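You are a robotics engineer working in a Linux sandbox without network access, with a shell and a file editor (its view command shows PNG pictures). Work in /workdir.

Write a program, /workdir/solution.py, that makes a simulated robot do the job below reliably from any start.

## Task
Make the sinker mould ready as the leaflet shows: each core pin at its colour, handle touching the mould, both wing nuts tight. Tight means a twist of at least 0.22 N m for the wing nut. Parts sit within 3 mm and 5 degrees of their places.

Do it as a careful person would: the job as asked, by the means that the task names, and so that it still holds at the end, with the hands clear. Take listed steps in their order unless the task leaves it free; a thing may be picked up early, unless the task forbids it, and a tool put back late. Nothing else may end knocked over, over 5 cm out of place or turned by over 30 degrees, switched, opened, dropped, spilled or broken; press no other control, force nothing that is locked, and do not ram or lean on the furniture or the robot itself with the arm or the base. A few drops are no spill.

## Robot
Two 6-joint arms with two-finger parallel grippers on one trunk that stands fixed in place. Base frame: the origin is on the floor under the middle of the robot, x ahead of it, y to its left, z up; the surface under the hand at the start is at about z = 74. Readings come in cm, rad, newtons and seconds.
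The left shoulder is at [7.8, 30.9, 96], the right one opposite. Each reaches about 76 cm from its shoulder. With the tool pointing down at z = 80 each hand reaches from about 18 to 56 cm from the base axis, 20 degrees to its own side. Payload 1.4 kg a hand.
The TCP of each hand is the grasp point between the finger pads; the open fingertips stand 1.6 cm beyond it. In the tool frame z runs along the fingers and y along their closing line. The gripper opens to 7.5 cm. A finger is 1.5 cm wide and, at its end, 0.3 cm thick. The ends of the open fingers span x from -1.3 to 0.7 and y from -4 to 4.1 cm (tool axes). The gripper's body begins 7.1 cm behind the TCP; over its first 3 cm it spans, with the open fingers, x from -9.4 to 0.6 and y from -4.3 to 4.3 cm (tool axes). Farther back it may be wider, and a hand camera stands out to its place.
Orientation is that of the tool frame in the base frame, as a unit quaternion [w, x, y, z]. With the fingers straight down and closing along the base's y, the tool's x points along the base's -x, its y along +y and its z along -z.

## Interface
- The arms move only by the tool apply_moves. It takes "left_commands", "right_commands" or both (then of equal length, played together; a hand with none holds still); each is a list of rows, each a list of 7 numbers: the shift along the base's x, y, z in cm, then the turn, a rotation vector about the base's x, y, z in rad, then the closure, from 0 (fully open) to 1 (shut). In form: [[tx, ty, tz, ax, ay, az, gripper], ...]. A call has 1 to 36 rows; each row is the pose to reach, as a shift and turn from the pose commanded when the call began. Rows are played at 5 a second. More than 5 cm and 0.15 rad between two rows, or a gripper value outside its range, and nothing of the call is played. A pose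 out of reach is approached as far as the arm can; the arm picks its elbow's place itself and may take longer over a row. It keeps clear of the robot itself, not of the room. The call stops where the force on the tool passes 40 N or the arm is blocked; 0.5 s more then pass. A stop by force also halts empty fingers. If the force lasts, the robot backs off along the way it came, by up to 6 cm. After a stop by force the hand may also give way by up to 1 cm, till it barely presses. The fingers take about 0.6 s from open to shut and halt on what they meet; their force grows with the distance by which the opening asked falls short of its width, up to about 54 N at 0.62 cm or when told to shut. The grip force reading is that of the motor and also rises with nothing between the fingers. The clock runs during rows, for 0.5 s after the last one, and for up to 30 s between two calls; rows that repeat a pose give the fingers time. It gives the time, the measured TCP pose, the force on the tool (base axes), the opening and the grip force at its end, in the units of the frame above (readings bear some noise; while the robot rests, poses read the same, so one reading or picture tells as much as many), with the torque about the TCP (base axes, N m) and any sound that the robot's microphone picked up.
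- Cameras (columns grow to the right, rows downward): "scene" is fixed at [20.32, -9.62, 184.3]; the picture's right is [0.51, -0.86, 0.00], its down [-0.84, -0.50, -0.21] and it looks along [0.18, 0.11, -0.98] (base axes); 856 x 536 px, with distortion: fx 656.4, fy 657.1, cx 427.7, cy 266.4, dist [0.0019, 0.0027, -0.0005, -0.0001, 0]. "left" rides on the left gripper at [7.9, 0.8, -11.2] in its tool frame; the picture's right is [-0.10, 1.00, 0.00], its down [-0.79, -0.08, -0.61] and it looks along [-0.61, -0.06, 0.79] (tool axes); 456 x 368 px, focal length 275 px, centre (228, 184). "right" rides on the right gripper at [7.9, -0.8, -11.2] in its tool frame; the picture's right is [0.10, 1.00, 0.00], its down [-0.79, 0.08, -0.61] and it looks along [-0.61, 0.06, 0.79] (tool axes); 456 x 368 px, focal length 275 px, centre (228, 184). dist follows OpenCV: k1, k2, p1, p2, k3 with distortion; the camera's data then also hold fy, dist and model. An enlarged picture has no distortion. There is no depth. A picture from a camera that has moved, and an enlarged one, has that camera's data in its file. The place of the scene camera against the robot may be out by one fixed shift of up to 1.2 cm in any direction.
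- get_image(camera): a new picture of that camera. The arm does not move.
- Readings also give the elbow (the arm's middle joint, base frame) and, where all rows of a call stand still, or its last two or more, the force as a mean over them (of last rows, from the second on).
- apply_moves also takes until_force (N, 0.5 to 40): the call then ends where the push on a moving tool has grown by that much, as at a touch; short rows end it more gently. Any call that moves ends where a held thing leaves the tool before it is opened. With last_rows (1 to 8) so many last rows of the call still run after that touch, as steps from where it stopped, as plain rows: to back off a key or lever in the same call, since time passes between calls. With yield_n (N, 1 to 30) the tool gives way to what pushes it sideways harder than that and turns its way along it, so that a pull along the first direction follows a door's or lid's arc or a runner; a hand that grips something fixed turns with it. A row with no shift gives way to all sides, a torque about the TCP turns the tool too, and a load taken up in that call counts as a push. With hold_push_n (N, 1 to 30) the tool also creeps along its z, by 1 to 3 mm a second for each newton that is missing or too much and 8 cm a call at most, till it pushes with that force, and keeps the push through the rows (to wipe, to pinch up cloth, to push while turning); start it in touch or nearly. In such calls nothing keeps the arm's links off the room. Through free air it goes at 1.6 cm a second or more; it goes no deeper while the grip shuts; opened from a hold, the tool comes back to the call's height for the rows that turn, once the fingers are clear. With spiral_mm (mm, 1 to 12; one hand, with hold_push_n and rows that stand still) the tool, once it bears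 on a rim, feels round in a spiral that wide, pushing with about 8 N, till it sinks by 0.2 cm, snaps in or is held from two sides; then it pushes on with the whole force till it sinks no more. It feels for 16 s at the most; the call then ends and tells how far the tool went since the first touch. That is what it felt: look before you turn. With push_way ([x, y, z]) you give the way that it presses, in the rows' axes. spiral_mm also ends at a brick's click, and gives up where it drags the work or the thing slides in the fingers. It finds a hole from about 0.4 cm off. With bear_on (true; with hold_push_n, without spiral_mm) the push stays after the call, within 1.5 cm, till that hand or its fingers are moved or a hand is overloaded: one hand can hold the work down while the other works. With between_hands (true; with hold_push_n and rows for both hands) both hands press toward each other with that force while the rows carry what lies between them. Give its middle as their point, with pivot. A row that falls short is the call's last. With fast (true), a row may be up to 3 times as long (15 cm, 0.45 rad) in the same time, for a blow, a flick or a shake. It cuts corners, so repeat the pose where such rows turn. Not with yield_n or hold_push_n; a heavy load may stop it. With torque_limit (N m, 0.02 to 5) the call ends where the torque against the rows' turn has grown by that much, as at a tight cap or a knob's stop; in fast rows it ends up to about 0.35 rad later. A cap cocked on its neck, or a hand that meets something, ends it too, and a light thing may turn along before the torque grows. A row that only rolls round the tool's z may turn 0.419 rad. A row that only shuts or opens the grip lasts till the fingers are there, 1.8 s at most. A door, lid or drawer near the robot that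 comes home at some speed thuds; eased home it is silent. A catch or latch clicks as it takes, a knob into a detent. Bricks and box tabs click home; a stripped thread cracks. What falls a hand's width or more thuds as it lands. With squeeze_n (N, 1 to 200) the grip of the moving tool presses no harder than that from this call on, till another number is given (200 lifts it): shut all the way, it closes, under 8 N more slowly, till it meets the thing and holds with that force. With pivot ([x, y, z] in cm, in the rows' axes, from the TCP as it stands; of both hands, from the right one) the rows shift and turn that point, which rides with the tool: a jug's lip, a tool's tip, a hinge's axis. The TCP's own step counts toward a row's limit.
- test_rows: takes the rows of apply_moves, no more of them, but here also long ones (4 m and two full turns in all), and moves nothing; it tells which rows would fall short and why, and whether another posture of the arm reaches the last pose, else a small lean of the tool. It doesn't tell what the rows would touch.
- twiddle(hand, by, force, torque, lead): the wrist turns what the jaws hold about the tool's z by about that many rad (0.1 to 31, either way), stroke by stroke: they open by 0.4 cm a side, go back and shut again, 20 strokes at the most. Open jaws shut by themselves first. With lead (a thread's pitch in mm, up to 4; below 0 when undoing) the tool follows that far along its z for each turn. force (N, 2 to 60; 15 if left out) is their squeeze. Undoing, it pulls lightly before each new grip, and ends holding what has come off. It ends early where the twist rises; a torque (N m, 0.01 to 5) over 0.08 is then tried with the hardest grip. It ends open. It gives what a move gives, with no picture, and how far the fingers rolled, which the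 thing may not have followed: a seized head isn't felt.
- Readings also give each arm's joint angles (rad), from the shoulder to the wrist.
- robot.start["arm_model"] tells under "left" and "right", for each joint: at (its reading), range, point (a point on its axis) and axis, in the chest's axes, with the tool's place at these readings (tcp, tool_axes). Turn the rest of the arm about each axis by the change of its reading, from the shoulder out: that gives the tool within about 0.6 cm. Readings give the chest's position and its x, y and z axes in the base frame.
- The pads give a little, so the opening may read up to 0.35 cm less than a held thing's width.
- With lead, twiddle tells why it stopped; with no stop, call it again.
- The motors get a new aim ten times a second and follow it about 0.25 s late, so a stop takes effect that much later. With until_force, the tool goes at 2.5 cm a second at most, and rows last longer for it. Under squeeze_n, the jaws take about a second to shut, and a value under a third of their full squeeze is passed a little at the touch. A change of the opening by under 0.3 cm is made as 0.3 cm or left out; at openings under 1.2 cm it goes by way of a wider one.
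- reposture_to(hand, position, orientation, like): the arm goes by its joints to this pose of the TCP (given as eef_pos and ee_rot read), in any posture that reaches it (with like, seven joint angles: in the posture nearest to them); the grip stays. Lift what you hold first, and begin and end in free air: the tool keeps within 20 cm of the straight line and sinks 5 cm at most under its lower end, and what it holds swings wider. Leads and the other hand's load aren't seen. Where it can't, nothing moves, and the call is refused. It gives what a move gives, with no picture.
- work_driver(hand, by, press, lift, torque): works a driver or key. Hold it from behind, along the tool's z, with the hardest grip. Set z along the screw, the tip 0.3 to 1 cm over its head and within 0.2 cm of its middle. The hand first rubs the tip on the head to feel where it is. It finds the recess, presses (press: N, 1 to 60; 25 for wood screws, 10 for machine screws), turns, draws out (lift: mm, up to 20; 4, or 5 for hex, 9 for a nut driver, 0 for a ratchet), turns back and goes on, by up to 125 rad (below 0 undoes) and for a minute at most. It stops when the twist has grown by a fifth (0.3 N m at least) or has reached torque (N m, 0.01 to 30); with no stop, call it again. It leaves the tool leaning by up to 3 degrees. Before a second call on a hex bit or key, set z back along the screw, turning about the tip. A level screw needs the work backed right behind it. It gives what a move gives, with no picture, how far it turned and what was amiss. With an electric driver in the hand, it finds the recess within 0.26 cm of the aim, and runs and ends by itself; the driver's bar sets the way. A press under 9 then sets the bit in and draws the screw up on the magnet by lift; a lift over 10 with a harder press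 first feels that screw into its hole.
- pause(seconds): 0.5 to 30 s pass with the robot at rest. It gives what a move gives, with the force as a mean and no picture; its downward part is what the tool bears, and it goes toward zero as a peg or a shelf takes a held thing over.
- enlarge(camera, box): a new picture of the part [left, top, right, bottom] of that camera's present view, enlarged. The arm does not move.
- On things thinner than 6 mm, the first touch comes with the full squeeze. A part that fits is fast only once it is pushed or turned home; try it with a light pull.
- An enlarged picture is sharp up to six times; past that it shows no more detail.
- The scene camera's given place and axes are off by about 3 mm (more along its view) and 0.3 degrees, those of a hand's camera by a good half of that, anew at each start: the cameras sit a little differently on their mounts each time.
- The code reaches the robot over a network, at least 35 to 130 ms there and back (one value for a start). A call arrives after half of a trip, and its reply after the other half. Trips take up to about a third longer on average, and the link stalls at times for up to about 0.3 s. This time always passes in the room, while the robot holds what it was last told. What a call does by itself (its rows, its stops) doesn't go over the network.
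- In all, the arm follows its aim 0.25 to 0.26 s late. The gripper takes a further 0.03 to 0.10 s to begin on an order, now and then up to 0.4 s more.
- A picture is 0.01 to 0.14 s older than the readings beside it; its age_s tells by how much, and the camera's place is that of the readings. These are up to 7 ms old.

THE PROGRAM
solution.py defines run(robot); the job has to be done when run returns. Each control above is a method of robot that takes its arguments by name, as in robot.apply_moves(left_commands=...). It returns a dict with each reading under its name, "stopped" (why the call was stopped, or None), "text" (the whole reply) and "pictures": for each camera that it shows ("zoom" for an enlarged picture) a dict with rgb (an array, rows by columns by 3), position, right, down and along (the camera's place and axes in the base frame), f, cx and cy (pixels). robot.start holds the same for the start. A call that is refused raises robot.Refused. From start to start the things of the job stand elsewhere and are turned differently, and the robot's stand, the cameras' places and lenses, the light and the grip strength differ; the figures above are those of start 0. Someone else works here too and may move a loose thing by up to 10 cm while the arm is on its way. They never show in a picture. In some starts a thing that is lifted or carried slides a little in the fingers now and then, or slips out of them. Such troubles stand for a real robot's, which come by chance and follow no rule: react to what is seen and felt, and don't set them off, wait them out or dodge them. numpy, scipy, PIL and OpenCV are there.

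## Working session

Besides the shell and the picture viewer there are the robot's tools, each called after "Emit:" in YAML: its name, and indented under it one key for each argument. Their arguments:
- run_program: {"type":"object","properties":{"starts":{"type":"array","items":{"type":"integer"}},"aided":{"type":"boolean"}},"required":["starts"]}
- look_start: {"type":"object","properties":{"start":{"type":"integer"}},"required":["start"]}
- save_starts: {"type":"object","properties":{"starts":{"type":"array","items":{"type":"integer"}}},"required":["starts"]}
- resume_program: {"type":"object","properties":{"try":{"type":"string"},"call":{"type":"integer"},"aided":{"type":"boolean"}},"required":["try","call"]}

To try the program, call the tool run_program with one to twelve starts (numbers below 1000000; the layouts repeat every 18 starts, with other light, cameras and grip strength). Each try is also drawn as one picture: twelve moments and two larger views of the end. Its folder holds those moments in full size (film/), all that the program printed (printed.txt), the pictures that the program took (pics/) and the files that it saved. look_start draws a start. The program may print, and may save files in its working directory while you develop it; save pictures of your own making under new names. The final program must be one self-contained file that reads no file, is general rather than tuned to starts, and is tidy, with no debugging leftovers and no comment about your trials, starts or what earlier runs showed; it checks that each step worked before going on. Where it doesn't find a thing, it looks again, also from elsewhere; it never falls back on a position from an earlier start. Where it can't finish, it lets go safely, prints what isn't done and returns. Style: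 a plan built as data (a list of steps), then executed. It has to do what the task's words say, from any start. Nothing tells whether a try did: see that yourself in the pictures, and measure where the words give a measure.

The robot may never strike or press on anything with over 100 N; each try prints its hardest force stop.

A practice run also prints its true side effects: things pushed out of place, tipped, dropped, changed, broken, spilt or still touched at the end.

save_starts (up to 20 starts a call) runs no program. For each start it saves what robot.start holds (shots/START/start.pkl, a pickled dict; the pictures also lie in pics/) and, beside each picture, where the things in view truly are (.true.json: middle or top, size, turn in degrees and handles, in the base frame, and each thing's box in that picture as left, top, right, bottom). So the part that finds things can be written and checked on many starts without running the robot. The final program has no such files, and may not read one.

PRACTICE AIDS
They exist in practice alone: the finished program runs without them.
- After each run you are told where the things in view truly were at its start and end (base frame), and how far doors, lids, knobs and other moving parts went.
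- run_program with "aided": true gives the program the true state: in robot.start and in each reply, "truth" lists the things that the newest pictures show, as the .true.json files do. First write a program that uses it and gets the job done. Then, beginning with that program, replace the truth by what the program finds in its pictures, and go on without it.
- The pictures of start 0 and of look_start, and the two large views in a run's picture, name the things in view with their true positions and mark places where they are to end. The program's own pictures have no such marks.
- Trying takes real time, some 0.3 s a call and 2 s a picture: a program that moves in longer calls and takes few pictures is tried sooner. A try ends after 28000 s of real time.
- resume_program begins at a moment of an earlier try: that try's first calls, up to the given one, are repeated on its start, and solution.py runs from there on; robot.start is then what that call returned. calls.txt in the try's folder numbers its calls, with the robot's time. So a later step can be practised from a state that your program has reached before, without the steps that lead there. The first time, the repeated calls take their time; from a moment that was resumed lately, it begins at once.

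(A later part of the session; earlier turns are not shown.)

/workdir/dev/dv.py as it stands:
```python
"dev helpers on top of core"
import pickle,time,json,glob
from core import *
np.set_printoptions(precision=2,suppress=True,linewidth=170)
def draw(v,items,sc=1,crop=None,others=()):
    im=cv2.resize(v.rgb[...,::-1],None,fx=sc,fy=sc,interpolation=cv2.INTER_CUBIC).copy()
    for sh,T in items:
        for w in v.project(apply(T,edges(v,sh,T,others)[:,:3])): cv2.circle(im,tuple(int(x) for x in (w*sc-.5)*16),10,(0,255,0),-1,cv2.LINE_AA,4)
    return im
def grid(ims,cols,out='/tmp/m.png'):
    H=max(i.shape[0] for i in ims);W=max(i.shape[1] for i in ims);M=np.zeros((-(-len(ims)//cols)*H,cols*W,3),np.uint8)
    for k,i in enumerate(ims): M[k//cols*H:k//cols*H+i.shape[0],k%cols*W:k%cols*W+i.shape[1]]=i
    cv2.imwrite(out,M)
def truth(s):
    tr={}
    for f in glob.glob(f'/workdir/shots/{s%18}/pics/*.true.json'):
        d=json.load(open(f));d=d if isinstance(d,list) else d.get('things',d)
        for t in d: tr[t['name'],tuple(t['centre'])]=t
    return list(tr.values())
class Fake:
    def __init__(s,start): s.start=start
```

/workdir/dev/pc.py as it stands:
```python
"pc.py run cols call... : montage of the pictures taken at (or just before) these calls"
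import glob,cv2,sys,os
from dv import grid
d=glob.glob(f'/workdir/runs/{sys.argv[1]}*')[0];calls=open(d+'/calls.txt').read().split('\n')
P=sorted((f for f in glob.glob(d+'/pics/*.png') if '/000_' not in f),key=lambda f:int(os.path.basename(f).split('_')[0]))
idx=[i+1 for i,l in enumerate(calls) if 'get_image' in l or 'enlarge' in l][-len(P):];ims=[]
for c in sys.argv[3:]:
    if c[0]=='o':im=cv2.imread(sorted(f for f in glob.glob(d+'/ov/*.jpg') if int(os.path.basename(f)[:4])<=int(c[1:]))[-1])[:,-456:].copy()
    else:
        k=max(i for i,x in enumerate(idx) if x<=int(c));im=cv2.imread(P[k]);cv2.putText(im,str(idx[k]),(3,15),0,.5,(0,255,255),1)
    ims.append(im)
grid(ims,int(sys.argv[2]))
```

```bash
cd /workdir/dev; cat common.py; sed -i 's|f=$(ls -d /workdir/runs/$1_\*)/log.txt|f=$(ls -d /workdir/runs/$1* \| head -1)/log.txt|' L; sed -i "s|{sys.argv\[1\]}_\*|{sys.argv[1]}*|" pc.py; ./L 026_start0 0 420
```

```text
import pickle,time,traceback
np.set_printoptions(precision=2,suppress=True,linewidth=170)
exec(open('/workdir/dev/dbg.py').read())
def stock(B,right=True):
    for a in B.arms.values(): a.resync();B.park(a)
    for h,F in(('right',(B.mould,B.clamp_board)),('left',(B.pin_board,))):
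        a=B.arms[h];P=B.survey(a,SURVEY)
        for f in F:
            ok=B.locate(f,a,P);log(f.name,ok,f.T[:2,3],round(deg(yaw_of(f.T)),1));B.calibrate(a,f)
        if h=='right': B.labels=B.read_labels();B.stock_clamps()
        else: B.calibrate(a,B.mould);B.stock_pins()
    B.hunt('dowel',2,B.pin_board.T[:3,3]);B.hunt('nut',2,B.clamp_board.T[:3,3])
    for p in B.parts:log(p.name,p.middle().round(1),round(deg(tilt_of(p.T))),round(deg(yaw_of(p.T))))
class Pk(pickle.Pickler):
    def persistent_id(s,o):
        if o is STATE.get('robot'):return 'robot'
        return CONST.get(id(o))
def consts():
    c={'MOULD':MOULD,'PB':PIN_BOARD,'CB':CLAMP_BOARD}
    for k,v in KINDS.items():c['k'+k]=v;c['s'+k]=v.shape
    return c
CONST={id(v):k for k,v in consts().items()}
def save(B,tag=''):
    STATE['robot']=B.robot;V=[(a,a.__dict__.pop('wide',0),a.__dict__.pop('views',0),a.__dict__.pop('reply')) for a in B.arms.values()]
    Pk(open(f"ck{STATE['calls']}.pkl",'wb')).dump((B.__dict__|{'arms':{h:a.__dict__ for h,a in B.arms.items()}},B.active and B.active.hand) if 0 else plain(B));log('CHECKPOINT',tag)
    for a,w,v,r in V:a.wide,a.views,a.reply=w,v,r
def plain(B):
    fx=list(B.fixtures)
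    return dict(x=B.belief.x,P=B.belief.P,arms={h:{k:v for k,v in a.__dict__.items() if k not in('robot','belief')} for h,a in B.arms.items()},
      parts=[dict(p.__dict__,anchor=fx.index(p.anchor)) for p in B.parts],active=B.active and B.active.hand,holding=B.holding and B.parts.index(B.holding),
      rest={k:v for k,v in B.__dict__.items() if k not in('robot','belief','arms','mould','pin_board','clamp_board','fixtures','parts','active','holding','done','plan')},calls=STATE['calls'],done={t:B.parts.index(p) for t,p in getattr(B,'done',{}).items()})
def load(robot,cls,f):
    class U(pickle.Unpickler):
        def persistent_load(s,k):return consts()[k]
    d=U(open(f,'rb')).load();st=robot.start;robot.start=pickle.load(open('/workdir/shots/0/start.pkl','rb'));B=cls(robot);robot.start=st
    B.belief.x,B.belief.P=d['x'],d['P'];STATE['calls']=d['calls']
    for h,a in B.arms.items():a.__dict__.update(d['arms'][h])
    for f in B.fixtures:f.found=True
    for q in d['parts']:
        p=Part.__new__(Part);p.__dict__.update(q);p.anchor=B.fixtures[q['anchor']];B.parts.append(p)
    B.active=B.arms.get(d['active']);B.holding=None if d['holding'] is None else B.parts[d['holding']];B.__dict__.update(d['rest']);B.done={t:B.parts[i] for t,i in d.get('done',{}).items()}
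    return B
def tru(name,B=None,near=None):
    "true centre in the true mould frame"
    if not STATE['truth0']:return ''
    tr=STATE['truth'];m=([t for t in tr if t['name']=='sinker mould'] or [STATE['mould']])[0];M=flat(*m['centre'][:2],77,rad(m['yaw']))@frame((0,2.1,0))
    return [(apply(inv(M),t['centre']).round(2).tolist(),t['tilt'],round(t['yaw']-m['yaw'])) for t in tr if name in t['name'] and norm(apply(inv(M),t['centre']))<16]
def mv(m): return m and f'{m.arm.hand} cost {m.cost:.1f} lean {deg(tilt_of(m.pick@FLIP)):.0f} w {m.width:.1f} open {m.opening:.1f} rel {m.release:.1f} goal lean {deg(tilt_of(m.goal@inv(inv(m.pick)@m.part)@FLIP)) if 0 else 0}'
def where(B,a): 
    T=inv(B.mould.T)@a.tool()@B.held;return f'{T[:3,3]} z-axis {T[:3,2]} F {a.force}'
[14 10s] < locate True 
[24 19s] < locate True 
[49 36s] < locate True 
[93 62s] recognise [44.11 37.48 75.12] -> None cpu 3.1
[108 74s] recognise [ 35.36 -40.37  73.95] -> ('nut', array([ 36.33, -38.98,  75.03]), 90, -107) cpu 3.8
[114 81s] recognise [ 41.19 -48.92  75.12] -> ('nut', array([ 41.18, -49.1 ,  75.75]), 1, -130) cpu 3.6
[121 88s] recognise [43.47 35.97 75.12] -> None cpu 3.3
[128 96s] recognise [ 48.92 -33.85  76.5 ] -> None cpu 3.5
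[134 103s] recognise [ 48.39 -36.97  76.44] -> None cpu 3.7
[151 118s] recognise [43.14 36.9  75.18] -> ('dowel', array([46.66, 34.7 , 77.  ]), 89, 88) cpu 3.5
[151 118s] < take_stock ['blue', 'red', 'yellow', 'red', 'blue', 'yellow']
   top [ 50.8 -39.   76.9] tilt 0 yaw -101
   washer [ 43.8 -27.5  76.1] tilt 0 yaw -100
   washer [ 42.9 -32.4  76.1] tilt 1 yaw -100
   dowel [58.2 29.  76.6] tilt 1 yaw -92
   nut [ 36.3 -39.1  75. ] tilt 90 yaw -107
   nut [ 41.3 -49.2  75.7] tilt 1 yaw -130
   dowel [46.7 34.7 77. ] tilt 89 yaw 88 cpu 36
[151 118s] CHECKPOINT before left dowel in its hole
[151 118s] < plan_route dowel [58.2 29.  76.6] tilt 1 yaw -92 left cost 0.6 lean 16 w 1.0 open 3.4 rel 2.4 goal lean 0 goal lean 17 stop None 
[166 125s] < pick w 0.86 held [ 0.43 -0.    1.89] vs plan [ 0.16 -0.    0.04 -0.    0.03 -0.  ] 
[193 137s] < align [-9.79  1.73  1.8 ] z-axis [ 0. -0.  1.] F [ 3.5 -1.5  0. ] [([-8.23, 1.61, 1.9], 2, 209)] 
[198 142s] < touched sunk 0.09 [-9.8   1.59  1.4 ] z-axis [0. 0. 1.] F [-6.9  3.8  4.1] [([-8.13, 1.52, 1.4], 1, 209)] 
[230 155s] < align [-9.74  1.72  1.78] z-axis [ 0.01 -0.    1.  ] F [-2.1  1.3 -0.7] [([-8.23, 1.61, 1.7], 2, 207)] 
[235 159s] < touched sunk 0.04 [-9.95  1.57  1.4 ] z-axis [0.01 0.01 1.  ] F [-6.3  4.6  4.1] [([-8.33, 1.51, 1.4], 1, 207)] 
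[262 170s] < align [-9.77  1.68  1.79] z-axis [ 0. -0.  1.] F [-1.4  0.1 -1. ] [([-8.13, 1.62, 1.8], 2, 209)] 
[267 175s] < touched sunk 0.01 [-9.73  1.68  1.4 ] z-axis [0. 0. 1.] F [-1.9  1.9  4.8] [([-8.13, 1.62, 1.4], 1, 209)] 
[290 184s] < align [-9.69  1.77  1.8 ] z-axis [ 0. -0.  1.] F [-4.7  3.   0.1] [([-8.13, 1.62, 1.8], 2, 208)] 
[295 189s] < touched sunk 0.01 [-9.54  1.83  1.4 ] z-axis [-0.01  0.    1.  ] F [-0.9 -0.1  4.9] [([-7.84, 1.73, 1.4], 2, 208)] 
[306 194s] < align [-9.84  1.65  1.67] z-axis [0.01 0.   1.  ] F [-1.1  1.1 -0.7] [([-8.33, 1.51, 1.7], 2, 207)] 
[311 198s] < touched sunk 0.05 [-9.87  1.58  1.4 ] z-axis [0.01 0.   1.  ] F [-1.8 -0.2  5.1] [([-8.23, 1.51, 1.4], 1, 207)] 
[321 202s] < align [-9.72  1.65  1.67] z-axis [0.01 0.01 1.  ] F [-5.5  2.5 -1.7] [([-8.13, 1.52, 1.7], 1, 208)] 
[326 206s] < touched sunk 0.08 [-9.6   1.56  1.4 ] z-axis [0.   0.02 1.  ] F [-6.3  3.6  4.8] [([-8.03, 1.52, 1.4], 0, 208)] 
[357 220s] < align [-9.8   1.72  1.64] z-axis [0.01 0.   1.  ] F [-3.6  2.2 -1. ] [([-8.14, 1.72, 1.8], 1, 211)] 
[362 225s] < touched sunk 0.05 [-9.7   1.85  1.4 ] z-axis [0. 0. 1.] F [-8.7  5.1  4.1] [([-8.04, 1.72, 1.4], 1, 211)] 
[375 230s] < align [-9.85  1.6   1.67] z-axis [0.   0.01 1.  ] F [-1.   1.1 -0.6] [([-8.23, 1.51, 1.7], 1, 212)] 
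[380 235s] < touched sunk -0.01 [-9.84  1.7   1.4 ] z-axis [0.   0.01 1.  ] F [-9.   6.3  3.7] [([-8.23, 1.61, 1.4], 1, 212)] 
[388 239s] < align [-9.7   1.72  1.73] z-axis [-0.  0.  1.] F [ 1.9 -1.3  0.3] [([-8.03, 1.62, 1.8], 1, 211)] 
[393 244s] < touched sunk 0.08 [-9.72  1.56  1.4 ] z-axis [0.   0.01 1.  ] F [-9.6  5.4  3.9] [([-8.03, 1.52, 1.4], 1, 211)] 
[416 255s] < align [-9.81  1.73  1.81] z-axis [ 0.01 -0.    1.  ] F [ 0.3 -0.7  0.3] [([-8.23, 1.61, 1.8], 2, 210)] 
```

```bash
cd /workdir/dev; cat dbg.py; W=160 ./L 026_start0 0 200 'XXXX' | grep -E "fix|locate" | head -50; ./r pc.py 026_start0 3 190 191 o190 o191 20 o14
```

```text
# development hooks: everything verbose goes to log.txt, overlays to ov/
import os,builtins
LOG=open('log.txt','w');T0=time.time();STATE={'calls':0,'ov':0,'truth':[],'rec':[]}
def log(*a): builtins.print(f"[{STATE['calls']} {time.time()-T0:.0f}s]",*a,file=LOG,flush=True)
def hook(robot):
    os.makedirs('ov',exist_ok=True);STATE['truth0']=robot.start.get('truth');STATE['mould']=([t for t in STATE['truth0'] or [] if t['name']=='sinker mould'] or [dict(centre=(50,0),yaw=-90)])[0]
    for name in('apply_moves','get_image','enlarge','reposture_to','pause','twiddle'):
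        def wrap_(f,name=name):
            def g(**k):
                r=f(**k);STATE['calls']+=1
                if r.get('truth'):
                    STATE['truth']=r['truth']
                    for t in r['truth']:
                        if t['name']=='sinker mould':STATE['mould']=t
                ex=[l for l in r['text'].split('\n') if l and not l.startswith(('left_','right_','chest','time_s','left joints','right joints'))]
                if ex and name not in('get_image','enlarge'): log('  !',name,' / '.join(ex)[:300])
                STATE['rec'].append((name,k,{a:b for a,b in r.items() if a not in('text','pictures')}))
                return r
            return g
        setattr(robot,name,wrap_(getattr(robot,name)))
def overlay(views,shape,T,others,tag):
    ims=[]
    for v in views:
        im=v.rgb[...,::-1].copy()
        for w in v.project(apply(T,edges(v,shape,T,others)[:,:3])): cv2.circle(im,tuple(int(x) for x in (w-.5)*16),9,(0,255,0),-1,cv2.LINE_AA,4)
        ims.append(im)
    STATE['ov']+=1;im=np.hstack(ims);cv2.putText(im,f"{STATE['calls']} {tag}",(3,360),0,.5,(0,255,255),1)
    cv2.imwrite(f"ov/{STATE['calls']:04d}_{STATE['ov']:03d}.jpg",im,[cv2.IMWRITE_JPEG_QUALITY,90])
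_measure=Fixture.measure
def measure(self,arm,views,others):
    f=_measure(self,arm,views,others)
    if f:
        d=gap(f.T,self.T);log('  fix',self.name,arm.hand,f'q {f.quality:.2f} n {f.count}',d[:3],np.degrees(d[3:]))
        overlay([v.moved(arm.camera()) for v in views],self.shape,f.T,others,f'{self.name} {f.quality:.2f}')
    return f
Fixture.measure=measure
def finish():
    pickle.dump(STATE['rec'],open('rec.pkl','wb'));builtins.print('calls',STATE['calls'],'real %.0f s'%(time.time()-T0),'cpu %.0f'%time.process_time())
_sight=sight
QUIET=[False]
def sight(view,others,shape,T,spread,reach=0.0):
    s=_sight(view,others,shape,T,spread,reach)
    if not QUIET[0]:
        d=gap(s.T,T);log(f'  sight q {s.quality:.2f} n {s.count}',d[:3],np.degrees(d[3:]).round(1),'sd',np.sqrt(np.diag(s.spread))[:3]);overlay([view],shape,s.T,others,f'{s.quality:.2f}')
    return s
_rec=Bench.recognise
def recognise(self,point,names):
    QUIET[0]=True;V=[];z={h:a.zoom for h,a in self.arms.items()}
    for h,a in self.arms.items(): a.zoom=lambda *x,h=h:(V.append(z[h](*x)),V[-1])[1]
    t=time.process_time()
    try:p=_rec(self,point,names)
    finally:
        QUIET[0]=False
        for a in self.arms.values(): del a.zoom
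    log('recognise',point,'->',p and (p.name,p.middle(),round(deg(tilt_of(p.T))),round(deg(yaw_of(p.T)))),'cpu %.1f'%(time.process_time()-t))
    overlay(V,p.shape if p else DOWEL,p.T if p else frame(point),[],p.name if p else 'none')
    return p
Bench.recognise=recognise
def true_parts(B,names=None):
    "compare with truth in the mould's frame"
    tr=STATE['truth'];m=[t for t in tr if t['name']=='sinker mould']
    return [(t['name'],t['centre'],t['yaw'],t['tilt']) for t in tr if not names or any(n in t['name'] for n in names)]
[14 9s]   fix mould right q 0.97 n 670 [-0.49 -0.9  -0.55] [-0.05 -0.73  0.59]
[14 9s]   fix mould right q 0.97 n 672 [-0.49 -0.9  -0.55] [-0.04 -0.74 -3.42]
[14 10s]   fix mould right q 0.97 n 672 [-0.49 -0.9  -0.55] [-0.1  -0.73  4.58]
[14 10s]   fix mould right q 0.27 n 222 [ 0.05 -0.11 -1.54] [-0.24  2.62 -2.89]
[14 10s]   fix mould right q 0.27 n 194 [-0.51  1.    0.13] [ 0.06 -0.27  1.55]
[14 10s] < locate True 
[16 11s]   fix mould right q 0.95 n 444 [-0.12  0.05  0.  ] [-0.09 -0.3   0.1 ]
[18 12s]   fix mould right q 0.99 n 579 [-0.23 -0.19 -0.09] [-0.06  0.41  0.27]
[20 14s]   fix mould right q 0.97 n 555 [ 0.05  0.05 -0.07] [ 0.24  0.1  -0.03]
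[22 15s]   fix mould right q 0.97 n 323 [ 0.24 -0.1  -0.02] [-0.19 -0.02 -0.31]
[24 19s]   fix clamp board right q 0.97 n 140 [-0.88 -0.67 -0.1 ] [-0.    0.06  3.05]
[24 19s]   fix clamp board right q 0.97 n 140 [-0.88 -0.67 -0.1 ] [-0.    0.06 -0.95]
[24 19s]   fix clamp board right q 0.97 n 140 [-0.88 -0.67 -0.1 ] [0.   0.06 7.06]
[24 19s]   fix clamp board right q 0.97 n 140 [-0.88 -0.67 -0.1 ] [-0.    0.06 -4.94]
[24 19s]   fix clamp board right q 0.15 n 22 [ 0.77 -0.51  0.07] [ 0.01 -0.03  1.19]
[24 19s] < locate True 
[26 20s]   fix clamp board right q 0.97 n 74 [ 0.03 -0.27 -0.04] [-0.13  0.06 -0.35]
[26 20s]   fix mould right q 0.93 n 425 [-0.22 -0.19 -0.17] [-0.29 -0.03  0.04]
[28 21s]   fix clamp board right q 0.92 n 48 [-0.03 -0.13 -0.04] [-0.06 -0.   -0.02]
[30 22s]   fix clamp board right q 0.96 n 72 [-0.06 -0.21 -0.02] [-0.19  0.06 -0.11]
[32 24s]   fix clamp board right q 0.98 n 53 [ 0.03 -0.15 -0.02] [-0.07  0.04 -0.2 ]
[34 25s]   fix mould right q 0.98 n 690 [ 0.04 -0.06  0.03] [ 0.06 -0.01 -0.09]
[36 26s]   fix clamp board right q 0.92 n 59 [ 0.08  0.28 -0.03] [ 0.26 -0.02  0.05]
[36 26s]   fix mould right q 0.98 n 204 [ 0.   -0.06 -0.01] [ 0.02  0.01 -0.02]
[41 29s]   fix mould left q 0.78 n 378 [-2.57 -1.65 -2.05] [ 0.31  3.81 -1.64]
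[47 32s]   fix mould left q 0.59 n 329 [ 0.44 -0.45  0.48] [-0.47 -0.48 -0.16]
[47 32s]   fix clamp board left q 0.58 n 29 [-0.33 -0.06  0.09] [-0.05 -0.07 -0.07]
[49 36s]   fix pin board left q 0.85 n 421 [-0.7  -0.51 -0.05] [-0.1   0.94 -0.99]
[49 36s]   fix pin board left q 0.86 n 424 [-0.71 -0.51 -0.05] [-0.1   0.96 -4.98]
[49 36s]   fix pin board left q 0.84 n 417 [-0.7  -0.51 -0.06] [-0.1   0.93  3.  ]
[49 36s]   fix pin board left q 0.89 n 436 [-0.72 -0.53 -0.03] [-0.1   1.04 -8.9 ]
[49 36s]   fix pin board left q 0.84 n 417 [-0.7  -0.51 -0.06] [-0.1   0.9   6.98]
[49 36s] < locate True 
[51 37s]   fix pin board left q 0.96 n 408 [ 0.38 -0.22  0.7 ] [0.06 0.44 0.16]
[53 38s]   fix pin board left q 0.94 n 304 [0.48 0.15 0.16] [0.09 0.49 0.35]
[55 40s]   fix pin board left q 0.92 n 379 [-0.11 -0.12 -0.12] [ 0.06  0.21 -0.11]
[55 40s]   fix mould left q 0.56 n 135 [-0.22 -0.01  0.05] [0.02 0.04 0.26]
[57 41s]   fix pin board left q 0.92 n 386 [-0.34  0.   -0.21] [ 0.32  0.21 -0.2 ]
[59 42s]   fix mould left q 0.11 n 104 [0.29 0.   0.22] [-0.03 -0.13 -0.04]
[59 42s]   fix clamp board left q 0.05 n 2 [-0.01 -0.03  0.02] [-0.02 -0.01 -0.  ]
[59 42s]   fix pin board left q 0.76 n 56 [0.1  0.05 0.12] [ 0.01 -0.24  0.12]
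[61 43s]   fix mould left q 0.25 n 82 [-0.14 -0.09  0.01] [-0.06  0.01  0.  ]
[61 44s]   fix clamp board left q 0.59 n 56 [ 1.11 -0.23  1.08] [-0.52 -0.37  0.41]
[63 45s]   fix mould left q 0.45 n 205 [ 0.47  0.11 -0.11] [-0.08 -0.2   0.36]
[65 46s]   fix mould left q 0.37 n 259 [ 0.32 -0.11  0.12] [-0.19 -0.06  0.2 ]
[67 47s]   fix pin board left q 0.94 n 347 [-0.43 -0.15 -0.35] [ 0.21  0.43 -0.08]
[72 49s]   fix pin board left q 0.91 n 368 [0.18 0.08 0.14] [ 0.11 -0.19  0.15]
[72 49s]   fix mould left q 0.62 n 164 [-0.1   0.07 -0.12] [-0.15 -0.01  0.26]
[77 51s]   fix pin board left q 0.81 n 262 [-0.08  0.2  -0.07] [ 0.27  0.21 -0.03]
[81 52s]   fix pin board left q 0.84 n 317 [0.08 0.07 0.08] [ 0.05 -0.11  0.1 ]
```

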